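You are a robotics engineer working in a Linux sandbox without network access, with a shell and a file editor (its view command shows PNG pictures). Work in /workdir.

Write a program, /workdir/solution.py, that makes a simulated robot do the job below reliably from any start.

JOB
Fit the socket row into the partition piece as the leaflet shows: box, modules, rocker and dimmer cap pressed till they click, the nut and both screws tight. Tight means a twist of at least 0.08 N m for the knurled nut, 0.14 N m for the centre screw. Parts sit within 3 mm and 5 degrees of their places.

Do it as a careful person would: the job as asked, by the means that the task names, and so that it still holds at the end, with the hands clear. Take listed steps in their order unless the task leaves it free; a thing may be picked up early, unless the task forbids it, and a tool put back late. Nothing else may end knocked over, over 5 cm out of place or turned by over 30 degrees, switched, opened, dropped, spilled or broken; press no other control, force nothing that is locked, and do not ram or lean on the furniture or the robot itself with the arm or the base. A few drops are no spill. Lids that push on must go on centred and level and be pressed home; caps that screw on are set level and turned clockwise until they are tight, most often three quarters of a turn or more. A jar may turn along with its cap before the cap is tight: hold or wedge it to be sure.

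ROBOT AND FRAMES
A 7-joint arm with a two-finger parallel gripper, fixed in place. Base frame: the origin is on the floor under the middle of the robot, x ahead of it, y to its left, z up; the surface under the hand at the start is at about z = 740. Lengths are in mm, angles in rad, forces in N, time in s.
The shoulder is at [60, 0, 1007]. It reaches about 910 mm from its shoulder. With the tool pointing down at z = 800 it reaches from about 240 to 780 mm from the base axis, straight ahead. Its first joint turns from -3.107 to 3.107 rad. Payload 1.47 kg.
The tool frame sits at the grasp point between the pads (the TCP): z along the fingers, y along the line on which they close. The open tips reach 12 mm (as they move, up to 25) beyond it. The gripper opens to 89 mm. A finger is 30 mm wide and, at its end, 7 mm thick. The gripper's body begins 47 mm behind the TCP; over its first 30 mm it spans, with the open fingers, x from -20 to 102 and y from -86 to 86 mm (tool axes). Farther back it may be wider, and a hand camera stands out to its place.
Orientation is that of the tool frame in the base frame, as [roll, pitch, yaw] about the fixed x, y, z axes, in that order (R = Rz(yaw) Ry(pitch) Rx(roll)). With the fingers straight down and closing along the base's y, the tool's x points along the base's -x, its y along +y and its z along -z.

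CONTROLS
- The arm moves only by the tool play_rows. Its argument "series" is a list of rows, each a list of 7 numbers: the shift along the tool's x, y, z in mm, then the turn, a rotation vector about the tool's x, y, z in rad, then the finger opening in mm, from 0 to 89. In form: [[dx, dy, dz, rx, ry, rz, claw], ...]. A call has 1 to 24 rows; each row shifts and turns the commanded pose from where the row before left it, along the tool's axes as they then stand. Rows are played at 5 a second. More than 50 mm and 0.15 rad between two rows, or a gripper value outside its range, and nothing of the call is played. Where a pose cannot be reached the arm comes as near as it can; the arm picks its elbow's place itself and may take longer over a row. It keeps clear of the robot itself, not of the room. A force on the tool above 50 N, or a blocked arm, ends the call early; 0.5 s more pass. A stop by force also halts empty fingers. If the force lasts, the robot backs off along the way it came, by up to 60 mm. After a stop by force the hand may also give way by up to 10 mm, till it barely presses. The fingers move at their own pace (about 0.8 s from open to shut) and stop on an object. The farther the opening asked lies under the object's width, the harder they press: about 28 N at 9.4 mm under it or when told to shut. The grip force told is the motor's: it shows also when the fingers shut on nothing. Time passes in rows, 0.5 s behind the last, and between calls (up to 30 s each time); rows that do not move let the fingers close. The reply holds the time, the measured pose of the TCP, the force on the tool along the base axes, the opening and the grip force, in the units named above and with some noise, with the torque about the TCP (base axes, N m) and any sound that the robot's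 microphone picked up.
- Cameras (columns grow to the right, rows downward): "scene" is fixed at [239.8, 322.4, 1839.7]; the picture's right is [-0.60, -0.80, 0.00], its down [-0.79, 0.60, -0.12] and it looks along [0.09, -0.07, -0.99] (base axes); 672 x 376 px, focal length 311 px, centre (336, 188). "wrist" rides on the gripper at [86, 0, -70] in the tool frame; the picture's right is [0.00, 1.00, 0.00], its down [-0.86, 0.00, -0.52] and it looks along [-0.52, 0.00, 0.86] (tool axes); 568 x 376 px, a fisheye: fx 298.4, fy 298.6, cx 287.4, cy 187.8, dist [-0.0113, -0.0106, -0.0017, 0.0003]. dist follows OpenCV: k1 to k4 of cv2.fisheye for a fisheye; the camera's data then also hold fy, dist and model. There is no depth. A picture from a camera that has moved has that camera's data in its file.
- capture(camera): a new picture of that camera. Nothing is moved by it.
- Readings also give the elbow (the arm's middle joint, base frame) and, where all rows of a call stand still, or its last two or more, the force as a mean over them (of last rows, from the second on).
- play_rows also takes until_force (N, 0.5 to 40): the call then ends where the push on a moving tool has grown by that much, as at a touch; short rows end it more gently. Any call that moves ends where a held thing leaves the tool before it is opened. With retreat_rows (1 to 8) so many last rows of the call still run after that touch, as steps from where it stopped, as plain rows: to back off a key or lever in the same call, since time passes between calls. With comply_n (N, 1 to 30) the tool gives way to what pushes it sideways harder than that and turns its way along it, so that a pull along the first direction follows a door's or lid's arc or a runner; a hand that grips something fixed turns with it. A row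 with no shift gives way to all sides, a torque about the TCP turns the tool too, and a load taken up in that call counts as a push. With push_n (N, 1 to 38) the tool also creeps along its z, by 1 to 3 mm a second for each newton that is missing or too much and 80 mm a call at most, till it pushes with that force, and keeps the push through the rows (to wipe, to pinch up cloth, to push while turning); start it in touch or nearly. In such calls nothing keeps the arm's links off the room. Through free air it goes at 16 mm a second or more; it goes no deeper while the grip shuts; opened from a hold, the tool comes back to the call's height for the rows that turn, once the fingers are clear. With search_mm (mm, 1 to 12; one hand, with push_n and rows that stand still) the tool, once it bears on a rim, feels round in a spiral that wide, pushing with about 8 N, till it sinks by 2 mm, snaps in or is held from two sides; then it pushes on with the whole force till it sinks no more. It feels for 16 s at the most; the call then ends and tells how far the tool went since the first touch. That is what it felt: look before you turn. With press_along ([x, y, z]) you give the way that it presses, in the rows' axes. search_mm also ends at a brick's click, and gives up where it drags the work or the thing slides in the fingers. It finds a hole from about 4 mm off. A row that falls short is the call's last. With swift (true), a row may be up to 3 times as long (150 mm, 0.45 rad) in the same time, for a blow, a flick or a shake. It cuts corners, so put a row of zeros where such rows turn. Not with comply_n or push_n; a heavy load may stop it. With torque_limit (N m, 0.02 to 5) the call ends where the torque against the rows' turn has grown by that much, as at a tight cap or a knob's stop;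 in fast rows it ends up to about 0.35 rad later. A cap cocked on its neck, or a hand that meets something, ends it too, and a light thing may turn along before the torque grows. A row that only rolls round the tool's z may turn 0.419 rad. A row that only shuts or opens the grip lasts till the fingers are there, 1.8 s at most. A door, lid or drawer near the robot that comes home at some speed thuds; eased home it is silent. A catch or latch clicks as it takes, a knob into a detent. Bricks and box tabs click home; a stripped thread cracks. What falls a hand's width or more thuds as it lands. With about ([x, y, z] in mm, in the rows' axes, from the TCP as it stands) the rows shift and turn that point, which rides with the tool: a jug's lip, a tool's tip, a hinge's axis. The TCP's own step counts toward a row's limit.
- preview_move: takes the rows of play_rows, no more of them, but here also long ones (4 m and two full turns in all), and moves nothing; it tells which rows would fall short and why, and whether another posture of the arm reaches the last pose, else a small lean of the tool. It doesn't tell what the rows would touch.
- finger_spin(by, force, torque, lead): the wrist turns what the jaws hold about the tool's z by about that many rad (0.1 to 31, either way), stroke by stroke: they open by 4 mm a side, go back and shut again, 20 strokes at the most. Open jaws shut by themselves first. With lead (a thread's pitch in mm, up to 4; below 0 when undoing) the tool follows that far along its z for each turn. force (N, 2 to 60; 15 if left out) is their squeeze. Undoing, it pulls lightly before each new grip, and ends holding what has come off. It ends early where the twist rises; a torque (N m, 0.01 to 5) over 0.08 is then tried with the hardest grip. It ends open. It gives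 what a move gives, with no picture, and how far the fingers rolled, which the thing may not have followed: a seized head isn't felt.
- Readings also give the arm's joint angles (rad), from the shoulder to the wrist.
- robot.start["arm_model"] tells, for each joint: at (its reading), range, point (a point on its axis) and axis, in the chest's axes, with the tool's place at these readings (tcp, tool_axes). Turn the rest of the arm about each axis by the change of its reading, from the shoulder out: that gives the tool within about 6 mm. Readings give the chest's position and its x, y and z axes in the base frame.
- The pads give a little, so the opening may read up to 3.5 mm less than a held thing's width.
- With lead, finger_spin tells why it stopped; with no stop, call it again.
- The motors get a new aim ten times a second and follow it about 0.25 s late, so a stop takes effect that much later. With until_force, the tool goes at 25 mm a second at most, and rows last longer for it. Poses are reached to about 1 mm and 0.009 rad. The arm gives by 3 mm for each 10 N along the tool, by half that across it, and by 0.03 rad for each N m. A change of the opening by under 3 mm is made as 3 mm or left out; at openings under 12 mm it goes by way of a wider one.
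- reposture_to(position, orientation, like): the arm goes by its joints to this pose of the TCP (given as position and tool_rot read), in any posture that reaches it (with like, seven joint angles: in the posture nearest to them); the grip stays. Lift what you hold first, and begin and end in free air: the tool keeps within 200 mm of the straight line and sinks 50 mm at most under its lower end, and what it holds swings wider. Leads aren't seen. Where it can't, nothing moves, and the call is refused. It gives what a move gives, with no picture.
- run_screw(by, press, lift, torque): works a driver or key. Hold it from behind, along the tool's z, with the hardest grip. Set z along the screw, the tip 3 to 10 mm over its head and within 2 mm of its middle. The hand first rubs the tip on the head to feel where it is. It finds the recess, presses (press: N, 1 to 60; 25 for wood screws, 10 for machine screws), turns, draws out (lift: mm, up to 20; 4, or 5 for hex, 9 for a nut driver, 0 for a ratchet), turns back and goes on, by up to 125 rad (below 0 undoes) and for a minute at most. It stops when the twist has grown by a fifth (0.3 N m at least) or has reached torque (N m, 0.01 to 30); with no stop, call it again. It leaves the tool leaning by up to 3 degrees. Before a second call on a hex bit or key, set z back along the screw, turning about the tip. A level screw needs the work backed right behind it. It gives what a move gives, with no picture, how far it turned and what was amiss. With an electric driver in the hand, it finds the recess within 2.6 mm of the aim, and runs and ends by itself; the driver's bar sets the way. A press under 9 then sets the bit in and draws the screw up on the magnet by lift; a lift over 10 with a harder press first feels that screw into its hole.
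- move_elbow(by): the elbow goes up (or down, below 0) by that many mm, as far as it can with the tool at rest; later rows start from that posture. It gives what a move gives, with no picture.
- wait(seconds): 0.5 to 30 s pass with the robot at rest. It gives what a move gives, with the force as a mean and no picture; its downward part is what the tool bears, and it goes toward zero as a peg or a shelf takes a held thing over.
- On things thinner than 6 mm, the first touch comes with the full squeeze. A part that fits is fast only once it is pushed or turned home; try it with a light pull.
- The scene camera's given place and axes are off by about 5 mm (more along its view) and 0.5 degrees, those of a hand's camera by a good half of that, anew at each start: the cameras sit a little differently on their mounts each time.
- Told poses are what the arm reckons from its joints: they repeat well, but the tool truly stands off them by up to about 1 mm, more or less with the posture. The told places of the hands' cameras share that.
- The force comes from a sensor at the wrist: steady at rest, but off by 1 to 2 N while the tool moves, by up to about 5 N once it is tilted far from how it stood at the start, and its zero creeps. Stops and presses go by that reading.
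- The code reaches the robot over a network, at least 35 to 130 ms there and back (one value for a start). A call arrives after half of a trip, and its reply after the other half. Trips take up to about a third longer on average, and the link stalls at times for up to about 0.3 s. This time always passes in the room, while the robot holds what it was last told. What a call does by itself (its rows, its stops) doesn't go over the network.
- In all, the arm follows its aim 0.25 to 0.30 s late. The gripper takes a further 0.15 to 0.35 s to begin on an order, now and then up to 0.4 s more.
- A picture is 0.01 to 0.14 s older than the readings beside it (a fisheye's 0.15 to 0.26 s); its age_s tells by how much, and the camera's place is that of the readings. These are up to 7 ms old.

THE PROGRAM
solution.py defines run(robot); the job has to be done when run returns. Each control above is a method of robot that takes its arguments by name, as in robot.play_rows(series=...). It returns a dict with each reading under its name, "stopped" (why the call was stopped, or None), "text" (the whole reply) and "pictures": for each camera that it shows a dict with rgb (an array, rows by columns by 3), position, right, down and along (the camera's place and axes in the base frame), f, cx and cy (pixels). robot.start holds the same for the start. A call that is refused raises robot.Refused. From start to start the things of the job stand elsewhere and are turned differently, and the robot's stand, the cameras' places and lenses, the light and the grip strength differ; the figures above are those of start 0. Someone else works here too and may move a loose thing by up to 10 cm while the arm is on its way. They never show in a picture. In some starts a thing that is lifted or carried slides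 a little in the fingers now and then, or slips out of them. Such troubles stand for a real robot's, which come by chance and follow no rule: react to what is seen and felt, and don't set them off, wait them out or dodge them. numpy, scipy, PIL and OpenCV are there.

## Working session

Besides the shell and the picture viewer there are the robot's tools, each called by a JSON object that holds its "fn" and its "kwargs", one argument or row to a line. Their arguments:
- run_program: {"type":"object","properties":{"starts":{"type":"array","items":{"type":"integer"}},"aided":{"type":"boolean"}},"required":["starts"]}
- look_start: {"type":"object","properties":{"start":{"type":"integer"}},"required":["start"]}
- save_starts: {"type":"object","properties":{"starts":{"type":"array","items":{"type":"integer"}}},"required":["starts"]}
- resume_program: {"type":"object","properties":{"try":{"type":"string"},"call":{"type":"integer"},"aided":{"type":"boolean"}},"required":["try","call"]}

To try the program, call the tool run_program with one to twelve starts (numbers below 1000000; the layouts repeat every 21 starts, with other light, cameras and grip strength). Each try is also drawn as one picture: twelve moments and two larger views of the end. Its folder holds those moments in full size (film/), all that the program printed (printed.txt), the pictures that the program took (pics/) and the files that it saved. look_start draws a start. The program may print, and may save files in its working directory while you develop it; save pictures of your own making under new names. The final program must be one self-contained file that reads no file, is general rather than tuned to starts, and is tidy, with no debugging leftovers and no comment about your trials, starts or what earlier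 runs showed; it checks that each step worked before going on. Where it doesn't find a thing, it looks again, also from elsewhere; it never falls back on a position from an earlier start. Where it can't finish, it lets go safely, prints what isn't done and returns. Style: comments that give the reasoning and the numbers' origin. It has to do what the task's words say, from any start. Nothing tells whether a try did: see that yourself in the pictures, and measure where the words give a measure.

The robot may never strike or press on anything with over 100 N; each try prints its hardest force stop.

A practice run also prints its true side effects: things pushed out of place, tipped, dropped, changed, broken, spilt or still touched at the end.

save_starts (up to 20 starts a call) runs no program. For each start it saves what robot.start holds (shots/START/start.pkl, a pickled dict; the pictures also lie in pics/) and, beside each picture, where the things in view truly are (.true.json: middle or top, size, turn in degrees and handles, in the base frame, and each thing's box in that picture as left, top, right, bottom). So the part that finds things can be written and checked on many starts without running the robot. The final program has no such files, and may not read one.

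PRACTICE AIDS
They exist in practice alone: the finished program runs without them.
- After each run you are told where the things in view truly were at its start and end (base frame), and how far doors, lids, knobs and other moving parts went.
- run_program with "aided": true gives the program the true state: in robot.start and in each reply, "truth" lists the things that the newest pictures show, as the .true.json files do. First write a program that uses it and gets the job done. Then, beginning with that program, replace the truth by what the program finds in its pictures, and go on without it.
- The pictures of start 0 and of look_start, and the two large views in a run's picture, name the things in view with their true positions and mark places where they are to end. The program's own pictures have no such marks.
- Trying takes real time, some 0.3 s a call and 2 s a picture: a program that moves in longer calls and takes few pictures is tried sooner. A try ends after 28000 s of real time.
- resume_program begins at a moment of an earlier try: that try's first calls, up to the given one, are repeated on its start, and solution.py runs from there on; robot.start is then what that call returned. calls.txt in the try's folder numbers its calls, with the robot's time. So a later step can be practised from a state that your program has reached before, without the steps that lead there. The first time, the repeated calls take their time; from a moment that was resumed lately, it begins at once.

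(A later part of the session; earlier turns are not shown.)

```bash
cd /workdir && cat src/a_arm.py src/b_shapes.py
```

```text
import heapq
from contextlib import suppress
from copy import copy
from functools import lru_cache
from itertools import islice, product

import cv2
import numpy as np
from scipy.fft import fft2, ifft2
from scipy.optimize import minimize
from scipy.spatial.transform import Rotation

UP = np.array([0., 0., 1.])
DEG = np.pi / 180


class Trouble(Exception):
    """A step did not work; whoever catches it tries again or gives up."""


class Refusal(Trouble):
    """The robot did not take a call."""


# ---------------------------------------------------------------- poses (4 x 4 matrices, mm)

def pose(p=(0, 0, 0), turn=(0, 0, 0)):
    T = np.eye(4)
    T[:3, :3] = cv2.Rodrigues(np.asarray(turn, float))[0]
    T[:3, 3] = p
    return T


def flat(x, y, z, yaw=0.):
    return pose((x, y, z), (0, 0, yaw))


def inv(T):
    out = np.eye(4)
    out[:3, :3] = T[:3, :3].T
    out[:3, 3] = -T[:3, :3].T @ T[:3, 3]
    return out


def apply(T, points):
    return np.asarray(points, float) @ T[:3, :3].T + T[:3, 3]


def turn_of(T):
    return Rotation.from_matrix(T[:3, :3]).as_rotvec()


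def yaw_of(T):
    return np.arctan2(T[1, 0], T[0, 0])


def lean_of(T):
    """Angle between a pose's z and the vertical, up or down."""
    return np.arccos(min(1., abs(T[2, 2])))


def upright(T):
    return T[2, 2] > np.cos(15 * DEG)


def raised(T, dz):
    return pose((0, 0, dz)) @ T


def wrap(angle, period=2 * np.pi):
    return (angle + period / 2) % period - period / 2


def norm(v):
    return float(np.linalg.norm(v))


def between(A, B, share):
    T = A @ pose(turn=turn_of(inv(A) @ B) * share)
    T[:3, 3] = A[:3, 3] + (B[:3, 3] - A[:3, 3]) * share
    return T


# A level pose times DOWN is the tool pointing down, its camera on the pose's +x side.
DOWN = pose(turn=(np.pi, 0, 0))


def tip(opening):
    """How far the fingertips reach beyond the TCP: they swing on links of 55 mm, which
    stand straight at an opening of 19 mm (measured by touching the bench)."""
    return 25.3 - 55 + np.sqrt(55 ** 2 - (opening / 2 - 9.5) ** 2)


# ---------------------------------------------------------------- the arm

SPRING = 1.85     # N for each mm that the commanded pose lies under a tool that bears on something


class Chain:
    """The arm's kinematics, from the model that the robot tells at the start."""

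    def __init__(self, start):
        model = start["arm_model"]
        chest = np.eye(4)
        chest[:3, :3] = np.array(start["chest axes"]).T
        chest[:3, 3] = start["chest position"]
        self.at, self.range = np.array(model["at"]), np.array(model["range"])
        self.points = apply(chest, model["point"])
        self.axes = np.array(model["axis"]) @ chest[:3, :3].T
        self.axes /= np.linalg.norm(self.axes, axis=1)[:, None]
        self.tool = chest @ pose(model["tcp"], Rotation.from_matrix(np.array(model["tool_axes"]).T).as_rotvec())
        self.shoulder = self.points[0]

    def forward(self, q):
        """The tool's pose, and a point on each joint's axis and that axis."""
        R, t, points, axes = np.eye(3), np.zeros(3), [], []
        for point, axis, angle in zip(self.points, self.axes, q - self.at):
            points.append(R @ point + t)
            axes.append(R @ axis)
            R = R @ cv2.Rodrigues(axis * angle)[0]
            t = points[-1] - R @ point
        T = np.eye(4)
        T[:3, :3], T[:3, 3] = R, t
        return T @ self.tool, np.array(points), np.array(axes)

    def polar(self, T):
        x, y = T[:2, 3] - self.shoulder[:2]
        return np.hypot(x, y), np.arctan2(y, x)

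    def solve(self, T, near=None):
        """Joints for a pose with the elbow on top (third joint at 0), or None. Margins are
        kept to the joints' ends and to the stretched arm, where it would follow badly, and the
        elbow is kept from swinging far back, where the camera's mast stands."""
        bearing = self.polar(T)[1]
        heading = np.arctan2(T[0, 1], -T[1, 1])
        q = np.array([bearing, 0.3, 0, 1.6, 0, 1.2, wrap(bearing - heading)] if near is None else near, float)
        q[2] = 0
        free = [0, 1, 3, 4, 5, 6]
        for _ in range(30):
            now, points, axes = self.forward(q)
            error = np.r_[(T[:3, 3] - now[:3, 3]) / 300, now[:3, :3] @ turn_of(inv(now) @ T)]
            if np.abs(error).max() < 1e-3:
                q[6] = wrap(q[6])
                inside = np.all((q > self.range[:, 0] + 0.12) & (q < self.range[:, 1] - 0.12))
                return q if inside and q[3] > 0.72 and q[1] > -0.75 else None
            J = np.c_[np.cross(axes, now[:3, 3] - points) / 300, axes].T[:, free]
            step = J.T @ np.linalg.solve(J @ J.T + 1e-3 * np.eye(6), error)
            q[free] += step * min(1, 0.5 / np.abs(step).max())
        return None


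class Arm:
    """Turns poses into rows. Rows count from the commanded pose, so that one is tracked."""

    def __init__(self, robot):
        self.robot, self.chain = robot, Chain(robot.start)
        self.reply, self.heard = robot.start, ""
        self.slipped = False
        self.aim, self.opening = self.pose, 89.

    @property
    def pose(self):
        return pose(self.reply["position"], Rotation.from_euler("xyz", self.reply["tool_rot"]).as_rotvec())

    @property
    def joints(self):
        return np.array(self.reply["joint angles"])

    @property
    def width(self):
        return self.reply["width"]

    @property
    def force(self):
        return np.array(self.reply["contact_force"])

    @property
    def twist(self):
        return self.reply["moment"][2]

    @property
    def snapped(self):
        """A push fit is heard to snap as it takes and to pop if it is pulled out again."""
        return self.heard.rfind("snap") > self.heard.rfind("pop")

    def call(self, control, **arguments):
        try:
            self.reply = getattr(self.robot, control)(**arguments)
        except self.robot.Refused as refusal:
            raise Refusal(f"{control} was refused: {refusal}")
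        self.heard += "".join(line for line in self.reply["text"].splitlines() if line.startswith("heard"))
        trace(self, control, arguments)
        # Fingers that press while they stand apart give way, which is told as a slip too.
        if "left the tool" in (self.reply["stopped"] or "") and self.opening == 0:
            self.slipped = True
            raise Trouble("a thing slipped out of the fingers")
        return self.reply["stopped"]

    def resync(self):
        """After a stop the commanded pose is where the tool got to. Its turn is kept unless
        that changed, since the readings' turn is coarser than the tracked one."""
        turned = norm(turn_of(inv(self.aim) @ self.pose)) > 0.03
        self.aim = self.pose if turned else pose(self.reply["position"], turn_of(self.aim))

    def play(self, poses, still=0, **options):
        """Go through the poses, then stand for some rows. Gives the reason of a stop, if any."""
        poses = list(poses)
        poses += [poses[-1] if poses else self.aim] * still
        for first in range(0, len(poses), 24):
            rows = []
            for T in poses[first:first + 24]:
                # The robot takes a row to 0.1 mm and 0.001 rad, so the aim is tracked that way too.
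                step = inv(self.aim) @ T
                shift, turn = step[:3, 3].round(1), turn_of(step).round(3)
                rows.append([float(v) for v in (*shift, *turn, self.opening)])
                self.aim = self.aim @ pose(shift, turn)
            stopped = self.call("play_rows", series=rows, **options)
            astray = norm(self.aim[:3, 3] - self.reply["position"]) > 4.5
            if stopped or (astray and norm(self.force) < 3):
                self.resync()
            if "out of reach" in self.reply["text"] and astray:
                raise Trouble("the arm fell short of a pose")
            if stopped:
                return stopped
        return None

    def line(self, T, step=40., still=0, **options):
        move = inv(self.aim) @ T
        count = int(max(1, np.ceil(norm(move[:3, 3]) / step), np.ceil(norm(turn_of(move)) / 0.13)))
        return self.play([between(self.aim, T, (i + 1) / count) for i in range(count)], still, **options)

    def lift(self, by, step=40., **options):
        return self.line(raised(self.aim, by), step, **options)

    def shift(self, by, step=40., **options):
        return self.line(pose(by) @ self.aim, step, **options)

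    def press(self, rest):
        """Push straight down, in steps, till a push fit snaps. They take up to 45 N, and at 50 N
        the robot stops by itself. The arm would push the tool outward by half as much, so the
        aim is drawn inward and follows the sideways force. rest is the force told in free air."""
        bearing = self.chain.polar(self.aim)[1]
        inward = -0.13 * np.array([np.cos(bearing), np.sin(bearing)])
        for _ in range(20):
            *aside, push = self.force - rest
            if push > 45.5 or self.snapped:
                break
            depth = min(5, (47 - push) / 2)
            if self.shift((*(inward * depth * (push > 3) + 0.12 * np.array(aside)), -depth), step=3, still=1):
                break
        # Some push is left on, since a pull of 5 N may undo the fit.
        push = (self.force - rest)[2]
        if push > 8:
            self.shift((self.reply["position"] - self.aim[:3, 3]) * (1 - 6 / push), step=3, still=1)

    def grip(self, opening):
        self.opening = float(np.clip(opening, 0, 89))
        return self.play([], still=3)

    def swing(self, T, joints):
        """Go to a pose by the joints, which also brings the elbow back on top."""
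        self.call("reposture_to", position=[float(v) for v in T[:3, 3]], like=[float(v) for v in joints],
                  orientation=[float(v) for v in Rotation.from_matrix(T[:3, :3]).as_euler("xyz")])
        self.aim = T
        if self.reply["stopped"]:
            self.resync()
            raise Trouble("the arm was stopped on its way")


# ---------------------------------------------------------------- shapes
# Sizes were measured in close pictures. A part's frame has its origin under its middle and
# its x along the row. An edge sample is: point, tangent, and the depth of the face under the
# edge, given below 0 where the edge is rounded and shows only as an outline.

def stroke(a, b, count, drop=0.):
    a, b = np.array(a, float), np.array(b, float)
    share = 0.06 + 0.88 * (np.arange(count)[:, None] + 0.5) / count
    return np.c_[a + (b - a) * share, np.tile((b - a) / norm(b - a), (count, 1)), np.full(count, drop)]


def rectangle(length, width, z, x=0., y=0., drop=0., pitch=3.):
    corners = [(x + i * length / 2, y + j * width / 2, z) for i, j in ((-1, -1), (1, -1), (1, 1), (-1, 1))]
    return np.vstack([stroke(corners[i], corners[(i + 1) % 4], max(2, int((length, width)[i % 2] / pitch)), drop)
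                      for i in range(4)])


def circle(diameter, z, x=0., y=0., drop=0.):
    a = np.linspace(0, 2 * np.pi, max(10, int(diameter * 1.3)), endpoint=False)
    return np.c_[x + diameter / 2 * np.cos(a), y + diameter / 2 * np.sin(a), 0 * a + z,
                 -np.sin(a), np.cos(a), 0 * a, 0 * a + drop]


def walls(length, width, low, high):
    """A block's foot and its upright edges."""
    return np.vstack([rectangle(length, width, low)] + [stroke((x, y, low), (x, y, high), int((high - low) / 3))
                                                        for x in (-length / 2, length / 2) for y in (-width / 2, width / 2)])


def barrel(diameter, height):
    """Lines down a round part's side, every 15 degrees."""
    ends = diameter / 2 * np.exp(1j * np.arange(24) * np.pi / 12)
    return np.vstack([stroke((end.real, end.imag, 0), (end.real, end.imag, height), 10) for end in ends])


def hole(edges):
    """Outlines run with the material on their left, so a hole's runs the other way round."""
    return edges * (1, 1, 1, -1, -1, -1, 1)


def apply_edges(T, edges):
    return np.c_[apply(T, edges[:, :3]), edges[:, 3:6] @ T[:3, :3].T, edges[:, 6]]


def block(length, width, low, high, x=0., y=0.):
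    """A solid is the matrix that takes the cube from -1 to 1 to it, so poses move it."""
    return pose((x, y, (low + high) / 2)) @ np.diag([length / 2, width / 2, (high - low) / 2, 1])


def beam(a, b, half):
    """A solid round the line from a to b."""
    solid = pose((a + b) / 2, Rotation.align_vectors([b - a], [UP])[0].as_rotvec())
    return solid @ np.diag([half, half, norm(b - a) / 2 + half / 2, 1])


def clearance(A, B, enough=40.):
    """The least gap between two sets of solids, by separating axes; below 0 they overlap."""
    apart = A[:, None, :3, 3] - B[None, :, :3, 3]
    size = [np.linalg.norm(S[:, :3, :3], axis=(1, 2)) for S in (A, B)]
    i, j = np.nonzero(np.linalg.norm(apart, axis=2) < size[0][:, None] + size[1] + enough)
    if not len(i):
        return enough
    a, b = A[i, :3, :3].swapaxes(1, 2), B[j, :3, :3].swapaxes(1, 2)
    axes = np.concatenate([a, b, np.cross(a[:, :, None], b[:, None]).reshape(-1, 9, 3)], 1)
    lengths = np.linalg.norm(axes, axis=2)
    gaps = np.abs((axes * apart[i, j, None]).sum(2)) - np.abs(axes @ np.concatenate([a, b], 1).swapaxes(1, 2)).sum(2)
    return min(enough, np.where(lengths > 1e-3, gaps / (lengths + 1e-9), -1e3).max(1).min())


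def lowest(solids):
    return (solids[:, 2, 3] - np.abs(solids[:, 2, :3]).sum(1)).min()


def hidden(eye, points, solids, grow=0.):
    """Which points have a solid between them and the eye."""
    if not len(solids):
        return np.zeros(len(points), bool)
    half = np.linalg.norm(solids[:, :3, :3], axis=1)[:, None]
    axes = solids[:, :3, :3] / half
    start = (eye - solids[:, None, :3, 3]) @ axes
    ray = (points - eye) @ axes + 1e-9
    a, b = (-half - grow - start) / ray, (half + grow - start) / ray
    enter, leave = np.minimum(a, b).max(2), np.maximum(a, b).min(2)
    return ((enter < leave) & (leave > 0) & (enter < 1)).any(0)


def spots(xs, ys, z):
    return np.array([(x, y, z) for x in xs for y in ys], float)


class Shape:
    """tone is the colour at the points of face, as tone() gives it. slack is how many pixels an
    edge may be off: more on a bevel, which shows now one border, now the other. turn is the
    range of headings that look different. The edges below are sought only once it has tumbled."""

    def __init__(self, edges, solids, tone, face, below=(), slack=0.8, turn=(0, 180)):
        self.edges, self.solids, self.tone, self.face = np.vstack(edges), np.array(solids), np.array(tone), face
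        self.slack, self.turn, self.round = slack, turn, turn == (0, 0)
        reach = np.abs(self.solids[:, :3, 3]) + np.abs(self.solids[:, :3, :3]).sum(2)
        self.length, self.width, self.height = reach.max(0) * (2, 2, 1)
        self.tumbled = copy(self)
        self.tumbled.edges, self.tumbled.tumbled = np.vstack([*edges, *below]), self.tumbled
        self.tumbled.slack = max(slack, 1.1)
        self.tumbled.samples = len(self.tumbled.edges) - 220 * self.round      # of a barrel's 24 lines only two show
        if self.round:
            self.tumbled.face = face - self.height / 2 * UP

    def middle(self, T):
        return apply(T, self.height / 2 * UP)

    def showing(self, T, eye):
        """The edge samples that the part itself leaves in sight. Of the lines down a round
        part's side only those show that lie on its outline."""
        points = apply(T, self.edges[:, :3])
        shown = ~hidden(eye, points, T @ self.solids, -0.4)
        if self.round:
            ray, out = apply(inv(T), eye)[:2] - self.edges[:, :2], self.edges[:, :2]
            grazing = np.abs((ray * out).sum(1)) < np.sin(7.5 * DEG) * np.linalg.norm(ray, axis=1) * np.linalg.norm(out, axis=1)
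            shown = np.where(self.edges[:, 5] > 0.99, grazing, shown)
        return shown


PITCH = 71.                                  # from one place of the row to the next
PLACES = (np.arange(4) - 1.5) * PITCH
BOARD = 62.5                                 # the partition's top over the bench
SLOT = (282., 68.2)                          # its opening
PLATE, BLOCK_TOP, BLOCK = 28., 38., 46.      # a module's plate, and the block that stands on it
BUSH = 10.                                   # the threaded bush on the dimmer module
RIM = 45.                                    # the box's rim over its bottom
FRAME_TOP, LEDGE = 12., 7.                   # the frame's face, and the ledge that bears the covers
COVER, COVER_FLOOR = 55., 9.                 # a cover's side, and the floor that bears its screw
LEANING = pose(turn=(57 * DEG, 0, 0))        # the leaflet's slope
BIT, DRIVER = 6., 225.6                      # the driver's tip and top over the bench when it is in its block
HEAD, SHANK, SCREW = 9., 10.5, 15.           # a screw: width of the head, length under it and in all
# A screw's frame is that of one lying on head and tip, with the head over the origin and the
# tip toward -x. This is where its tip then is, with z up its axis.
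SCREW_TIP = pose((0, 0, 4.8), (0, 76.5 * DEG, 0)) @ pose((0, 0, -12.5))
WHITE, RED = (-0.12, 0.27, 0.39), (0.87, 0.2, -0.7)


def module(tone, *edges, extra=()):
    """Under the plate hangs a body with a catch on two sides."""
    return Shape([rectangle(70, 70, PLATE), rectangle(BLOCK, BLOCK, PLATE), rectangle(42, 42, BLOCK_TOP, drop=-10),
                  rectangle(5, 5, PLATE, y=30), rectangle(5, 5, PLATE, y=-30), *edges],
                 [block(70, 70, PLATE - 1.5, PLATE), block(38, 38, 0, PLATE), block(BLOCK, 12, 10, PLATE),
                  block(BLOCK, BLOCK, PLATE - 4, PLATE + 6), block(42, 42, PLATE, BLOCK_TOP), *extra],
                 tone, spots((-15, 15), (-15, 15), BLOCK_TOP),
                 [walls(38, 38, 0, PLATE - 4), rectangle(BLOCK, BLOCK, PLATE - 1.5), rectangle(70, 70, PLATE - 1.5),
                  rectangle(5, 5, PLATE - 1.5, y=30), rectangle(5, 5, PLATE - 1.5, y=-30)])


def corners(z, out=19):
    return spots((-out, out), (-out, out), z)


def cover(height, bore, edges, solids, tone, **options):
    """Underneath, a cover is a tray that goes over its module's block."""
    tray = [block(COVER, 3.5, 0, 6, y=s * 25.75) for s in (-1, 1)] + [block(3.5, COVER, 0, 6, x=s * 25.75) for s in (-1, 1)]
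    below = [walls(COVER, COVER, 0, height), rectangle(48, 48, 0), rectangle(48, 48, 6)] + [circle(bore, 6)] * (bore > 0)
    return Shape(edges, [block(COVER, COVER, 6, COVER_FLOOR), *tray, *solids], tone, corners(height), below, **options)


SHAPES = {
    "partition": Shape(
        [rectangle(340, 150, BOARD, drop=12, pitch=6), hole(rectangle(*SLOT, BOARD, drop=12, pitch=6))]
        + [circle(7.3, BOARD, x, y) for x in (-150, 0, 150) for y in (-60, 60)],
        [block(340, 41, BOARD - 12.5, BOARD, y=s * 54.6) for s in (-1, 1)]
        + [block(29, 150, BOARD - 12.5, BOARD, x=s * 155.5) for s in (-1, 1)]
        + [block(340, 34, 0, BOARD - 12.5, y=s * 57) for s in (-1, 1)],
        (-0.34, 0.19, 0.24), spots((-100, -50, 50, 100), (-55, 55), BOARD),
        [rectangle(340, 150, BOARD - 12.5, pitch=6), rectangle(*SLOT, BOARD - 12.5, pitch=6), walls(340, 148, 0, BOARD - 12.5)]),
    # The leaflet leans back from its front edge, which is its origin; the slab stands for its prop too.
    "leaflet": Shape(
        [apply_edges(LEANING, stroke(a, b, count)) for a, b, count in
         (((-210, 0, 0), (210, 0, 0), 30), ((210, 0, 0), (210, 30, 0), 15), ((-210, 30, 0), (-210, 0, 0), 15))],
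        [LEANING @ block(420, 316, -60, 0, y=158), block(420, 90, 0, 160, y=150)],
        (-0.08, 0.2, 0), apply(LEANING, spots(range(-190, 191, 20), (8, 30, 60), 0)), slack=1.5, turn=(-35, 35)),
    # The driver as it stands in its block: the cross on its top and the black pads on two sides.
    "driver": Shape(
        [rectangle(12, 2.7, DRIVER, pitch=1.5), rectangle(2.7, 12, DRIVER, pitch=1.5)]
        + [apply_edges(pose((0, s * 21.5, 163.7), (np.pi / 2, 0, 0)), rectangle(25.9, 64, 0, pitch=2)) for s in (-1, 1)],
        [block(42, 42, 120, DRIVER), block(26, 26, 92, 120), block(6, 6, BIT, 92)], RED, corners(DRIVER - 12, 11),
        [walls(40, 40, 120, DRIVER), rectangle(40, 40, DRIVER), stroke((0, 0, BIT), (0, 0, 92), 20)]),
    # The block is as brown as the bench, so it is told by the driver that stands in it.
    "tool block": Shape(
        [rectangle(70, 105, 70), rectangle(12, 2.7, DRIVER, pitch=1), rectangle(2.7, 12, DRIVER, pitch=1)],
        [block(70, 105, 0, 70)], RED, corners(DRIVER, 11), slack=1.5),
    "box": Shape(
        [rectangle(286.6, 73.2, RIM, pitch=4), rectangle(276.4, 62.8, RIM, pitch=4)]
        + [circle(20, 3, x) for x in PLACES],
        [block(280.4, 2, 0, RIM, y=s * 32.4) for s in (-1, 1)] + [block(2, 66.8, 0, RIM, x=s * 139.2) for s in (-1, 1)]
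        + [block(286, 5, RIM - 1, RIM, y=s * 34) for s in (-1, 1)] + [block(5, 73, RIM - 1, RIM, x=s * 140.7) for s in (-1, 1)]
        + [block(280, 66, 0, 2)] + [block(2, 64, 0, RIM - 3, x=x) for x in (-PITCH, 0, PITCH)]
        + [block(7, 7, 0, RIM + 1, x, s * 30) for x in PLACES for s in (-1, 1)],
        (0.77, -0.5, -0.87), spots(np.r_[PLACES - 18, PLACES + 18], (-12, 12), 3), [walls(280.4, 66.8, 0, RIM - 1)]),
    "frame": Shape(
        [rectangle(292.4, 79.4, FRAME_TOP, drop=-12, pitch=4)] + [rectangle(47, 47, LEDGE, x, pitch=4) for x in PLACES]
        + [hole(rectangle(56, 56, FRAME_TOP, x, drop=5, pitch=4)) for x in PLACES],
        [block(294, 12.5, 0, FRAME_TOP, y=s * 34.25) for s in (-1, 1)]
        + [block(15, 81, 0, FRAME_TOP, x=x) for x in (-PITCH, 0, PITCH)]
        + [block(12.5, 81, 0, FRAME_TOP, x=s * 140.75) for s in (-1, 1)]
        + [block(280, 5, 0, LEDGE, y=s * 26) for s in (-1, 1)] + [block(24, 56, 0, LEDGE, x=x) for x in (-PITCH, 0, PITCH)]
        + [block(5, 56, 0, LEDGE, x=s * 132.5) for s in (-1, 1)],
        WHITE, spots((-PITCH, 0, PITCH), (-20, 0, 20), FRAME_TOP),
        [walls(294, 81, 0, FRAME_TOP)] + [rectangle(47, 47, 0, x, pitch=4) for x in PLACES]),
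    "dimmer module": module((-0.8, -0.3, -0.1), extra=[block(BUSH, BUSH, BLOCK_TOP, 48), block(6, 6, 48, 60)]),
    "data module": module((-0.6, 0.9, -0.55), rectangle(5, 5, BLOCK_TOP), rectangle(12, 12, BLOCK_TOP, 14),
                          rectangle(12, 12, BLOCK_TOP, -14)),
    "power module": module((-0.11, 0.27, -0.8), rectangle(5, 5, BLOCK_TOP), circle(6, BLOCK_TOP, 9.5),
                           circle(6, BLOCK_TOP, -9.5)),
    "switch module": module((-0.13, 0.28, -0.08), rectangle(14, 24, BLOCK_TOP)),
    "socket cover": cover(
        15, 5.3, [rectangle(COVER, COVER, 15, drop=15), hole(circle(38.1, 15, drop=6)), circle(5.3, COVER_FLOOR),
                  circle(5, COVER_FLOOR, 9.5), circle(5, COVER_FLOOR, -9.5)],
        [block(COVER, 8, 6, 15, y=s * 23.5) for s in (-1, 1)] + [block(8, COVER, 6, 15, x=s * 23.5) for s in (-1, 1)], RED),
    "data cover": cover(
        14, 5.3, [rectangle(16.8, 53.8, 14, s * 18.3, drop=5) for s in (-1, 1)]
        + [rectangle(12, 12, 14, s * 18, pitch=2) for s in (-1, 1)] + [circle(5.3, COVER_FLOOR)],
        [block(17.5, COVER, 6, 14, s * 18.75) for s in (-1, 1)], (-0.24, 0.43, 0.13)),
    "dimmer cover": cover(9, 10.6, [rectangle(COVER, COVER, 9, drop=9), circle(10.6, 9)], [], WHITE, turn=(0, 90)),
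    "rocker": cover(13.2, 0, [rectangle(54, 54, 13.2, drop=13), stroke((-27, 0, 14), (27, 0, 14), 18)],
                    [block(54, 54, 6, 13.2)], (-0.13, 0.29, 0.1), slack=2.),
    # The cap is black but for the disc on its top; of its outline only the foot is sharp.
    "cap": Shape([circle(25.8, 22), circle(35.7, 20.5, drop=-20), circle(36.4, 0)],
                 [flat(0, 0, 0, a * DEG) @ block(35, 9.4, 0, 20.5) for a in range(0, 180, 30)] + [block(18, 18, 0, 22)],
                 (-0.03, 0.1, -0.7), circle(31, 22)[:, :3], [circle(28.5, 0), barrel(36.2, 20)], slack=1.2, turn=(0, 0)),
    "nut": Shape([circle(21, 9, drop=9), circle(12, 9)], [flat(0, 0, 0, a * DEG) @ block(20.4, 5.4, 0, 9) for a in range(0, 180, 30)],
                 (0.05, -0.3, -0.1), circle(16.5, 9)[:, :3],
                 [circle(21, 0), circle(12, 0), barrel(21, 9)], turn=(0, 0)),
    # A hand screwdriver and a wooden strip with two holes are only in the way.
    "hand driver": Shape([rectangle(62, 32, 22, x=-57), rectangle(90, 5.4, 15, x=50, pitch=5)],
                         [block(106, 34, 0, 22, x=-53), block(100, 6, 0, 15, x=50)],
                         (-0.08, 0.23, -0.7), spots((-75, -60, -45), (-4, 4), 28), slack=2.5, turn=(0, 360)),
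    "strip": Shape([rectangle(22, 90, 14), circle(5.4, 14, y=22.5), circle(5.4, 14, y=-22.5)], [block(22, 90, 0, 14)],
                   (0.07, -0.13, 0.05), spots((-4, 4), (-34, 0, 34), 14), slack=1.5),
    "screw": Shape([circle(HEAD, 0)], [SCREW_TIP @ block(4.5, 4.5, 0, SHANK), SCREW_TIP @ block(HEAD, HEAD, SHANK, SCREW)],
                   None, None),
}


@lru_cache
def fingers(opening):
    """The fingers in the tool's frame. Their outline was felt against an edge: 7 mm thick at
    the tip, 14 up to 40 mm from it, then widening to the knuckle."""
    end = tip(opening)
    steps = (7, 0, 10), (14, 10, 40), (19, 40, 46), (26, 46, 52), (34, 52, 56), (43, 56, 75)
    return np.array([block(30, thick, end - far, end - near, y=side * (opening + thick) / 2)
                     for side in (-1, 1) for thick, near, far in steps])


@lru_cache
def hand_body(opening):
    """As the scene camera shows them: the fingers' links, the tapering body, the wrist's last
    link, the camera and its stalk, and a small box on the back."""
    return np.array([block(30, opening + 90, -85, -47), block(46, 98, -75, -47), block(58, 98, -105, -75),
                     block(76, 98, -150, -105), block(90, 100, -250, -150), block(36, 26, -102, -62, x=89),
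                     block(44, 10, -128, -90, x=56), block(26, 38, -120, -78, x=-43)])


def hand(opening):
    return np.concatenate([fingers(opening), hand_body(opening)])
```

```bash
cd /workdir && cat src/c_vision.py src/d_screw.py src/d_survey.py
```

```text
# ---------------------------------------------------------------- pictures

class View:
    """A picture and its camera. mount is the error of the told camera pose, in its own axes."""

    def __init__(self, picture, tool=None, opening=0., on_tool=None):
        self.data, self.tool, self.opening = picture, tool, opening
        self.rgb = cv2.GaussianBlur(picture["rgb"].astype(np.float32), (0, 0), 0.6)
        axes = np.array([picture["right"], picture["down"], picture["along"]]).T
        self.told = self.camera = pose(picture["position"], Rotation.from_matrix(axes).as_rotvec())
        if on_tool is not None:
            self.told = self.camera = tool @ on_tool
        self.fingers = [] if tool is None else tool @ fingers(opening)
        self.explain(())

    def mounted(self, mount):
        self.camera = self.told @ mount
        return self

    @property
    def eye(self):
        return self.camera[:3, 3]

    def project(self, points):
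        data = self.data
        x, y, z = np.moveaxis((points - self.eye) @ self.camera[:3, :3], -1, 0)
        if "dist" in data:
            radius = np.hypot(x, y) + 1e-9
            angle = np.arctan2(radius, z)
            scale = angle * np.polyval([*data["dist"][::-1], 1], angle ** 2) / radius
        else:
            scale = 1 / np.maximum(z, 1e-3)
        return np.stack([data["f"] * scale * x + data["cx"], data.get("fy", data["f"]) * scale * y + data["cy"]], -1)

    def ground(self, pixels, height):
        """The points at that height which these pixels show."""
        data = self.data
        xy = (np.asarray(pixels, float) - (data["cx"], data["cy"])) / (data["f"], data.get("fy", data["f"]))
        radius = np.linalg.norm(xy, axis=-1, keepdims=True) + 1e-9
        angle = radius if "dist" in data else np.arctan(radius)
        for _ in range(5 * ("dist" in data)):
            angle = radius / np.polyval([*data["dist"][::-1], 1], angle ** 2)
        ray = np.concatenate([xy / radius * np.sin(angle), np.cos(angle)], -1) @ self.camera[:3, :3].T
        return self.eye + ray * (height - self.eye[2]) / np.minimum(ray[..., 2:], -1e-3)

    def inside(self, pixels):
        """Within the picture, and within the fisheye's round field, which ends at 315 px."""
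        height, width = self.rgb.shape[:2]
        u, v = pixels[..., 0], pixels[..., 1]
        good = (u > 4) & (u < width - 5) & (v > 4) & (v < height - 5)
        if "dist" in self.data:
            good &= (np.hypot(u - self.data["cx"], v - self.data["cy"]) < 305) & (v < height - 16)
        return good

    def sample(self, pixels, image=None):
        pixels = pixels.astype(np.float32)
        return cv2.remap(self.rgb if image is None else image, pixels[..., 0], pixels[..., 1], cv2.INTER_CUBIC).clip(0)

    def clear(self, solids):
        """A mask of the pixels that show neither the fingers nor these solids."""
        mask = self.inside(np.moveaxis(np.indices(self.rgb.shape[:2])[::-1], 0, -1)).astype(np.float32)
        for solid in (*self.fingers, *solids):
            # A fisheye bends long edges, so long solids are drawn piece by piece.
            counts = np.ceil(np.linalg.norm(solid[:3, :3], axis=0) / 25).astype(int)
            lattice = np.stack(np.meshgrid(*(np.linspace(-1, 1, n + 1) for n in counts), indexing="ij"), -1)
            pixels = np.clip(self.project(apply(solid, lattice)), -2000, 2000).astype(np.int32)
            for i, j, k in np.ndindex(*counts):
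                cv2.fillConvexPoly(mask, cv2.convexHull(pixels[i:i + 2, j:j + 2, k:k + 2].reshape(-1, 2)), 0)
        return cv2.erode(mask, np.ones((3, 3)))

    def explain(self, things):
        """Mark the edges of known things, given as shape and pose: new is low there, else 1."""
        self.new = np.ones(self.rgb.shape[:2], np.float32)
        solids = [T @ shape.solids for shape, T in things]
        for shape, T in things:
            edges = apply_edges(T, shape.tumbled.edges)
            edges = edges[~hidden(self.eye, edges[:, :3], np.concatenate(solids), -0.4)]
            ends = self.project(edges[:, None, :3] + edges[:, None, 3:6] * [[-3], [3]])
            cv2.polylines(self.new, np.round(ends.clip(-2000, 2000)).astype(np.int32), False, 0.25, 3)

    def meter(self, partition):
        """Take the bench's colour, which is most of what lies round the partition."""
        points = apply(partition, np.mgrid[-380:400:10, -200:200:10, 0:1].reshape(3, -1).T)
        colours = self.sample(self.project(points)[None])[0, self.sees(points, partition @ SHAPES["partition"].solids)]
        self.wood = np.median(colours, 0) if len(colours) else np.ones(3)
        for _ in range(3 * (len(colours) > 20)):
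            off = np.linalg.norm(tone(colours, self.wood) * (1, 1, 0.3), axis=1)
            self.wood = np.median(colours[off <= np.median(off)], 0)
        return self

    def sees(self, points, blockers=()):
        return (self.inside(self.project(points)) & ~hidden(self.eye, points, self.fingers, 1.5)
                & ~hidden(self.eye, points, blockers, 0.5))

    def edges(self, shape, T, reach, blockers):
        """Look for the shape's edges within reach pixels of where pose T puts them. Gives the
        samples that should show, and the edge's pixel, normal and step in grey levels at each."""
        points = apply(T, shape.edges[:, :3])
        pixels = self.project(points)
        along = self.project(points + shape.edges[:, 3:6] @ T[:3, :3].T) - pixels
        along /= np.linalg.norm(along, axis=1)[:, None] + 1e-9
        normal = along[:, ::-1] * [-1, 1]
        shown = self.sees(points, blockers) & shape.showing(T, self.eye)
        # A side face seen almost edge-on puts a second edge right next to the one sought.
        drop = shape.edges[:, 6]
        side = ((self.project(points - np.abs(drop[:, None]) * T[:3, 2]) - pixels) * normal).sum(1)
        shown &= np.where(drop < 0, side < -2, (side < 0.4) | (side > 3.5))
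        if not shown.any():
            return shown, pixels[shown], normal[shown], np.zeros(0)
        pixels, along, normal = pixels[shown], along[shown], normal[shown]
        offsets = np.arange(-reach - 0.75, reach + 0.76, 0.25)
        line = pixels[:, None] + offsets[:, None] * normal[:, None]
        profile = sum(self.sample(line + k * along[:, None]) for k in (-1, 0, 1)) / 3
        slope = np.linalg.norm(profile[:, 4:] - profile[:, :-4], axis=2)
        before, here, after, offsets = slope[:, :-2], slope[:, 1:-1], slope[:, 2:], offsets[3:-3]
        # Of the peaks the nearest fairly strong one is taken, so strength counts by its root.
        merit = ((here >= before) & (here > after)) * np.sqrt(here) * np.exp(-0.5 * (offsets / reach) ** 2)
        best = np.arange(len(pixels)), merit.argmax(1)
        a, b, c = before[best], here[best], after[best]
        offset = offsets[best[1]] + 0.125 * np.clip((a - c) / np.minimum(a - 2 * b + c, -1e-6), -1, 1)
        return shown, pixels + offset[:, None] * normal, normal, (merit[best] > 0) * b


def settle(residuals, x, spread, pixel):
    """Robust least squares: residuals in pixels, x drawn toward 0 as far as spread says."""
    for _ in range(4):
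        r = residuals(x)
        J = np.stack([(residuals(x + step) - r) / 1e-3 for step in np.diag(spread * 1e-3)], 1)
        # Neighbouring samples share their errors, so four of them count as one.
        weight = 0.25 / (pixel ** 2 + r ** 2)
        x = x - spread * np.linalg.solve(J.T @ (J * weight[:, None]) + np.eye(len(x)), J.T @ (weight * r) + x / spread)
    return x


# How far a pose may be from its guess: x, y, z in mm and turns about them in rad.
LYING = np.array([15, 15, 0.7, 0.002, 0.002, 0.3])
SEATED = np.array([1, 1, 1, 0.01, 0.01, 0.02])
TUMBLED = np.array([5, 5, 8, 0.2, 0.2, 0.15])
# Between the pads, in the tool's frame: as it was gripped, and after it has slid.
GRIPPED = np.array([1.5, 1.5, 0.4, 0.003, 0.005, 0.008])
SLID = np.array([2, 1, 3, 0.005, 0.05, 0.008])
MOUNT = np.array([2.5, 2.5, 5, 0.005, 0.005, 0.005])


class Fit:
    """The pose that lays a shape's edges on those of the pictures. With mount (the guess and
    its spread) the camera's mount is fitted along with it. share is the part of the edges that
    should show and were found within a pixel; strength counts faint ones less, since grain gives them too."""

    def __init__(self, shape, guess, views, spread=LYING, reach=6., blockers=(), mount=None, about=None):
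        shape = shape if upright(guess) else shape.tumbled
        about = pose(apply(guess, (0, 0, shape.height))) if about is None else about

        def place(x):
            if mount:
                self.mount = mount[0] @ pose(x[6:9], x[9:])
                for view in views:
                    view.mounted(self.mount)
            return about @ pose(x[:3], x[3:6]) @ inv(about) @ guess

        def residuals(x):
            points = apply(place(x), shape.edges[:, :3])
            return np.concatenate([((view.project(points[shown]) - pixels) * normal).sum(1)[step > 4]
                                   for view, (shown, pixels, normal, step) in zip(views, seen)])

        spread = np.r_[spread, mount[1] if mount else []]
        if shape.round and upright(guess) and spread[5] > 0.1:
            spread[5] = 1e-4        # a round part shows no turn
        x = np.zeros(len(spread))
        for reach in (reach, max(2., reach * 0.7), max(2., reach * 0.45), 2., 1.5):
            seen = [view.edges(shape, place(x), reach, blockers) for view in views]
            x = settle(residuals, x, spread, reach / 5)
        r = np.abs(residuals(x))
        self.pose, self.count = place(x), sum(shown.sum() for shown, *_ in seen)
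        self.share = (r < shape.slack).sum() / max(self.count, 1)
        worth = np.concatenate([(step / (step + 10) * view.new[tuple(pixels.round().astype(int).clip(0, np.array(view.new.shape[::-1]) - 1).T[::-1])])[step > 4]
                                for view, (_, pixels, _, step) in zip(views, seen)])
        self.strength = (worth / (1 + (r / shape.slack) ** 4)).sum() / max(self.count, 1)
        trace_fit(self, shape, views, seen)

    def good(self, share=0.6):
        return self.count >= 20 and self.share >= share


def brassness(rgb):
    """Brass gives back far less blue than the wood does, in light and shade alike."""
    return np.log((rgb[..., 0] + rgb[..., 1] + 12) / (2 * rgb[..., 2] + 12))


class ScrewFit:
    """A screw is too small and shiny for edges, so its outline is laid over its colour."""

    PARTS = [apply(SCREW_TIP, np.vstack([circle(width, z)[:, :3] for width, z in rings]))
             for rings in (((3.2, 0), (4.5, 0.8), (4.5, SHANK)), ((HEAD, SHANK), (HEAD, 14), (6.3, SCREW)))]

    def __init__(self, guess, view):
        self.view, self.pose, self.share = view, guess, 0.
        middle = apply(guess, (-4, 0, 3))
        if not view.sees(middle[None])[0]:
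            return
        self.scale = view.data["f"] / norm(middle - view.eye)
        self.half = int(14 * self.scale) + 3
        self.centre = np.round(view.project(middle))
        window = brassness(cv2.getRectSubPix(view.rgb, (2 * self.half + 1,) * 2, tuple(self.centre)))
        window = np.maximum(window - np.median(window), 0)
        self.contrast = np.sort(window.ravel())[-int(35 * self.scale ** 2):].mean()
        self.seen = np.clip(window / (0.6 * self.contrast + 1e-3), 0, 1)
        # The search starts on the colour's centre of mass, in every heading.
        weight = self.seen ** 3 + 1e-9
        pixel = np.array([(weight * index).sum() for index in np.indices(weight.shape)[::-1]]) / weight.sum()
        middle = view.ground(self.centre + pixel - self.half, middle[2])

        def place(x):
            return flat(middle[0] + x[0], middle[1] + x[1], guess[2, 3], x[2] / 8) @ pose((3, 0, 0))

        def mismatch(x):
            return -self.overlap(place(x))

        starts = [np.array([0, 0, 8 * yaw * DEG]) for yaw in range(0, 360, 15)]
        start = min(starts, key=mismatch)
        found = [minimize(mismatch, x, method="Nelder-Mead",
                          options=dict(initial_simplex=np.vstack([x, x + np.eye(3)]), xatol=0.03, fatol=1e-3))
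                 for x in (start, start + (0, 0, 8 * np.pi))]
        best = min(found, key=lambda result: result.fun)
        self.pose, self.share = place(best.x), -best.fun
        say('   screw fit', self.pose[:3, 3], yaw_of(self.pose) / DEG, [round(-r.fun, 3) for r in found], self.contrast)

    def overlap(self, T):
        size = 2 * self.half + 1
        canvas = np.zeros((4 * size, 4 * size), np.uint8)
        for part in self.PARTS:
            corners = (self.view.project(apply(T, part)) - self.centre + self.half + 0.375) * 64
            cv2.fillConvexPoly(canvas, cv2.convexHull(corners.astype(np.int32)), 255, shift=4)
        drawn = cv2.GaussianBlur(cv2.resize(canvas, (size, size), interpolation=cv2.INTER_AREA) / 255, (0, 0), 0.8)
        return 2 * (drawn * self.seen).sum() / ((drawn ** 2).sum() + (self.seen ** 2).sum() + 1e-6)

    def good(self):
        return self.share > 0.75 and self.contrast > 0.2


# ---------------------------------------------------------------- finding things

def tone(rgb, wood):
    """A colour against the bench's: log of red / green, of blue / green, and of green. That
    takes out the camera's colour cast and exposure."""
    red, green, blue = np.moveaxis(np.log((rgb + 10) / (wood + 10)), -1, 0)
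    return np.stack([red - green, blue - green, green], -1)


class Survey:
    """Pictures from above, laid over each other on a grid round a level pose. An edge falls on
    the same cell in all of them only when the grid is set at its height."""

    def __init__(self, views, frame, half, cell=1.5):
        self.views, self.frame, self.cell = views, frame, cell
        x, y = (np.arange(-size, size, cell) for size in half)
        self.corner, self.grid = np.array([x[0], y[0]]), np.stack([*np.meshgrid(x, y), np.zeros((len(y), len(x)))], -1)
        self.cover(())

    def cover(self, solids, outlines=()):
        """Leave out of the pictures what is known already: solids whole, and of things that may
        bear the one sought, which are given as shape and pose, the edges."""
        self.clear, self.spectra = [view.clear(solids) for view in self.views], {}
        for view in self.views:
            view.explain(outlines)

    def place(self, row, column, yaw=0.):
        return self.frame @ flat(*(self.corner + self.cell * np.array([column, row])), 0, yaw)

    def layers(self, height):
        """Each picture's pixels on the grid, with a weight that falls off with distance and slant."""
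        points = apply(self.frame, self.grid + height * UP)
        for view, clear in zip(self.views, self.clear):
            pixels = view.project(points)
            steep = (view.eye[2] - points[..., 2]) / np.linalg.norm(points - view.eye, axis=-1)
            yield view, pixels, (view.sample(pixels, clear) > 0.9) * np.maximum(steep - 0.5, 0) ** 2

    def spectrum(self, height):
        """Edges as complex numbers with twice their angle, so that dark-light and light-dark
        count alike. They saturate from a step of 5 grey levels a cell, above the wood's grain."""
        if height not in self.spectra:
            total, weights = 0, 0.01
            for view, pixels, weight in self.layers(height):
                image = view.sample(pixels)
                slope = cv2.Sobel(image, -1, 1, 0, scale=1 / 8) + 1j * cv2.Sobel(image, -1, 0, 1, scale=1 / 8)
                edge = (slope ** 2).mean(2)
                total, weights = total + weight * view.sample(pixels, view.new) * edge / (np.abs(edge) + 25), weights + weight
            self.spectra[height] = fft2((total / weights).astype(np.complex64))
        return self.spectra[height]

    def matches(self, shape, rest=np.eye(4), count=8, rises=(0,)):
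        """The poses where the most of a shape's edges are met, as it rests so on the grid or is
        raised from there. Each height costs a layer, so several rises get coarser layers."""
        edges = apply_edges(rest, shape.edges)
        edges = edges[shape.showing(rest, 5e3 * UP) & (np.abs(edges[:, 5]) < 0.8)]
        step = 3 if len(rises) == 1 else 10
        heights = np.round(edges[:, 2] / step) * step
        levels, counts = np.unique(heights, return_counts=True)
        levels = levels[np.argsort(-counts, kind="stable")[:6]]
        spectra = np.array([[self.spectrum(level + rise) for level in levels] for rise in rises])
        size, (layer, sample) = self.grid.shape[:2], np.nonzero(levels[:, None] == heights)
        best, best_yaw = np.full((len(rises), *size), -1.), np.zeros((len(rises), *size))
        first, last = shape.turn if rest[2, 2] > 0.999 else (0, 359)
        for yaw in np.arange(first * DEG, last * DEG + 1e-3, 2 * self.cell / np.linalg.norm(edges[sample, :2], axis=1).max()):
            turned = apply_edges(flat(0, 0, 0, yaw), edges[sample])
            columns, rows = np.round(turned[:, :2] / self.cell).astype(int).T
            pattern = np.zeros(spectra.shape[1:], np.complex64)
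            np.add.at(pattern, (layer, rows % size[0], columns % size[1]), -np.exp(2j * np.arctan2(turned[:, 4], turned[:, 3])))
            score = ifft2((spectra * fft2(pattern).conj()).sum(1)).real / len(sample)
            best, best_yaw = np.maximum(best, score), np.where(score > best, yaw, best_yaw)
        for _ in range(count):
            index, row, column = peak = np.unravel_index(best.argmax(), best.shape)
            yield best[peak], raised(self.place(row, column, best_yaw[peak]) @ rest, rises[index])
            near = int(max(12, shape.width / 3 * (len(rises) > 1)) / self.cell)
            best[:, max(0, row - near):row + near + 1, max(0, column - near):column + near + 1] = -1

    def tone_at(self, points):
        """The colour at some points; the median over the pictures sets glare aside."""
        tones = []
        for view, clear in zip(self.views, self.clear):
            pixels = view.project(points)[None]
            shown = view.sample(pixels, clear)[0] > 0.9
            if shown.mean() > 0.6 and norm((points.mean(0) - view.eye)[:2]) < 1.1 * (view.eye[2] - points[0, 2]):
                tones.append(np.median(tone(view.sample(pixels)[0, shown], view.wood), 0))
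        return np.median(tones, 0) if tones else np.full(3, 9.)

    def off_colour(self, shape, T):
        """Glare and shade change the brightness most, and strong colours more than pale ones."""
        return norm((self.tone_at(apply(T, shape.face)) - shape.tone) * (1, 1, 0.25)) / (0.3 + norm(shape.tone[:2]))

    def nearest(self, T):
        return sorted(self.views, key=lambda view: norm((view.eye - T[:3, 3]) * (1, 1, 0.5)))[:4]

    def find(self, name, blockers=(), least=0.1):
        """Where a thing stands on the bench, or None. Edges propose places and the colour picks among them."""
        shape = SHAPES[name]
        merit, T = max(((score - self.off_colour(shape, T), T) for score, T in self.matches(shape)), key=lambda pair: pair[0])
        fit = Fit(shape, T, self.nearest(T), LYING, 4 * shape.slack + 1, blockers)
        say('find', name, 'merit %.2f' % merit, 'share %.2f' % fit.share, fit.count)
        return squared(shape, fit, self.nearest(T), blockers) if merit > least and fit.good(0.45) else None

    def tumbled_matches(self, shape, step):
        """Scores and poses for rolls so many degrees apart and at all heights, the likeliest
        first. A long part cannot rise much at one end; a square one's other leans repeat these."""
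        pitches = (0,) if shape.round else (0, -22, 22) if shape.length == shape.width else range(-18, 19, 6)
        found = []
        for roll, pitch in product(np.arange(0, 181, step), pitches):
            rest = pose(turn=(0, pitch * DEG, 0)) @ pose(turn=(roll * DEG, 0, 0))
            rest = raised(rest, -lowest(rest @ shape.solids))
            found += [(score - 0.5 * self.off_colour(shape, T), T) for score, T in self.matches(shape, rest, 10, range(0, 90, 10))]
        return sorted(found, key=lambda pair: -pair[0])

    def brass_spots(self, height=3):
        """Places of brassy spots as small as a screw, the plainest first."""
        total, weights = 0, 1e-4
        for view, pixels, weight in self.layers(height):
            total, weights = total + weight * (brassness(view.sample(pixels)) - brassness(view.wood)), weights + weight
        spot = cv2.GaussianBlur((total / weights).astype(np.float32), (0, 0), 2 / self.cell)
        spot -= cv2.morphologyEx(spot, cv2.MORPH_OPEN, np.ones((int(16 / self.cell),) * 2))
        while spot.max() > 0.15:
            row, column = np.unravel_index(spot.argmax(), spot.shape)
            say('brass spot', spot.max(), self.corner + self.cell * np.array([column, row]))
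            yield self.place(row, column)
            cv2.circle(spot, (int(column), int(row)), int(12 / self.cell), 0, -1)


class Search:
    """Looks for a part that may have landed on any side and on anything. known holds the shape
    and pose of what may bear it; of those, the fixed solids cannot have given way."""

    def __init__(self, shape, level, known, fixed):
        self.shape, self.level, self.known = shape.tumbled, level, known
        self.solids = np.concatenate([T @ other.solids for other, T in known])
        # Thin pins may stick through a part's hole.
        self.fixed = fixed[np.median(np.linalg.norm(fixed[:, :3, :3], axis=1), axis=1) > 5.5]

    def survey(self, views, frame, half, cell):
        """The leaflet's drawings are left out, since they show the parts too."""
        survey = Survey(views, frame, half, cell)
        survey.cover([solid for other, T in self.known if other is SHAPES["leaflet"] for solid in T @ other.solids], self.known)
        return survey

    def matches(self, survey, step):
        return (T for _, T in survey.tumbled_matches(self.shape, step) if clearance(T @ self.shape.solids, self.fixed) > -12)

    def places(self, views, frame, half):
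        """The poses of the best matches, one for each place. From afar the place is surer than the lean."""
        found = []
        for T in self.matches(self.survey(views, frame, half, np.clip(self.shape.length / 25, 1.5, 3.5)), 30):
            if all(norm((self.shape.middle(T) - self.shape.middle(other))[:2]) > 30 for other in found):
                found.append(T)
                yield T

    def best(self, views, place):
        """The best fit near a place."""
        length = self.shape.length
        frame = flat(*self.shape.middle(place)[:2], self.level)
        survey = self.survey(views, frame, (min(0.9 * length, 0.5 * length + 45) + 20,) * 2, np.clip(length / 35, 0.8, 3.5))
        guesses = [place, *islice(self.matches(survey, 15), 20)]
        fits = sorted((self.judged(survey, T, 7.) for T in guesses), key=lambda fit: -fit.merit)
        return max((self.polished(survey, fit.pose) for fit in fits[:3]), key=lambda fit: fit.merit)

    def judged(self, survey, guess, reach):
        fit = Fit(self.shape, guess, survey.nearest(guess), TUMBLED, reach, self.fixed)
        own = fit.pose @ self.shape.solids
        floats = min(clearance(own, self.solids), lowest(own) - self.level)
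        sunk = -min(clearance(own, self.fixed), lowest(own) - self.level)
        # Grain and stray edges give a strength of 0.2 anywhere; more samples above that tell more.
        evidence = (fit.strength - 0.2) * np.sqrt(fit.count / (2 * self.shape.samples))
        fit.merit = evidence - 0.2 * survey.off_colour(self.shape, fit.pose) - 0.02 * max(floats - 1, sunk - 1, 0)
        return fit

    def polished(self, survey, guess):
        """Close parallel edges catch a fit, so it is shaken: tipped, raised and turned over."""
        fit, height = self.judged(survey, guess, 5.), self.shape.height
        shakes = [pose(turn=sign * 0.12 * axis) for sign in (-1, 1) for axis in np.eye(3)[:2]] + [pose(5 * UP), pose(-5 * UP)]
        for _ in range(3):
            before, middle = fit.merit, pose(self.shape.middle(fit.pose))
            guesses = [middle @ shake @ inv(middle) @ fit.pose for shake in shakes]
            guesses += [fit.pose @ pose((0, 0, height), (np.pi, 0, 0)), fit.pose @ flat(0, 0, 0, np.pi / 2)]
            fit = max([fit] + [self.judged(survey, guess, 4.) for guess in guesses], key=lambda fit: fit.merit)
            if fit.merit < before + 0.01:
                break
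        return fit


def squared(shape, fit, views, blockers):
    """Of a module's or cover's fit and that of it turned by a quarter, the pose of the better."""
    if shape.length == shape.width > 50 and shape.turn[1] == 180 and upright(fit.pose):
        other = Fit(shape, fit.pose @ flat(0, 0, 0, np.pi / 2), views, LYING / 100, 2., blockers)
        say('   squared', fit.strength, other.strength)
        fit = other if other.strength > fit.strength + 0.003 else fit
    return fit.pose
```

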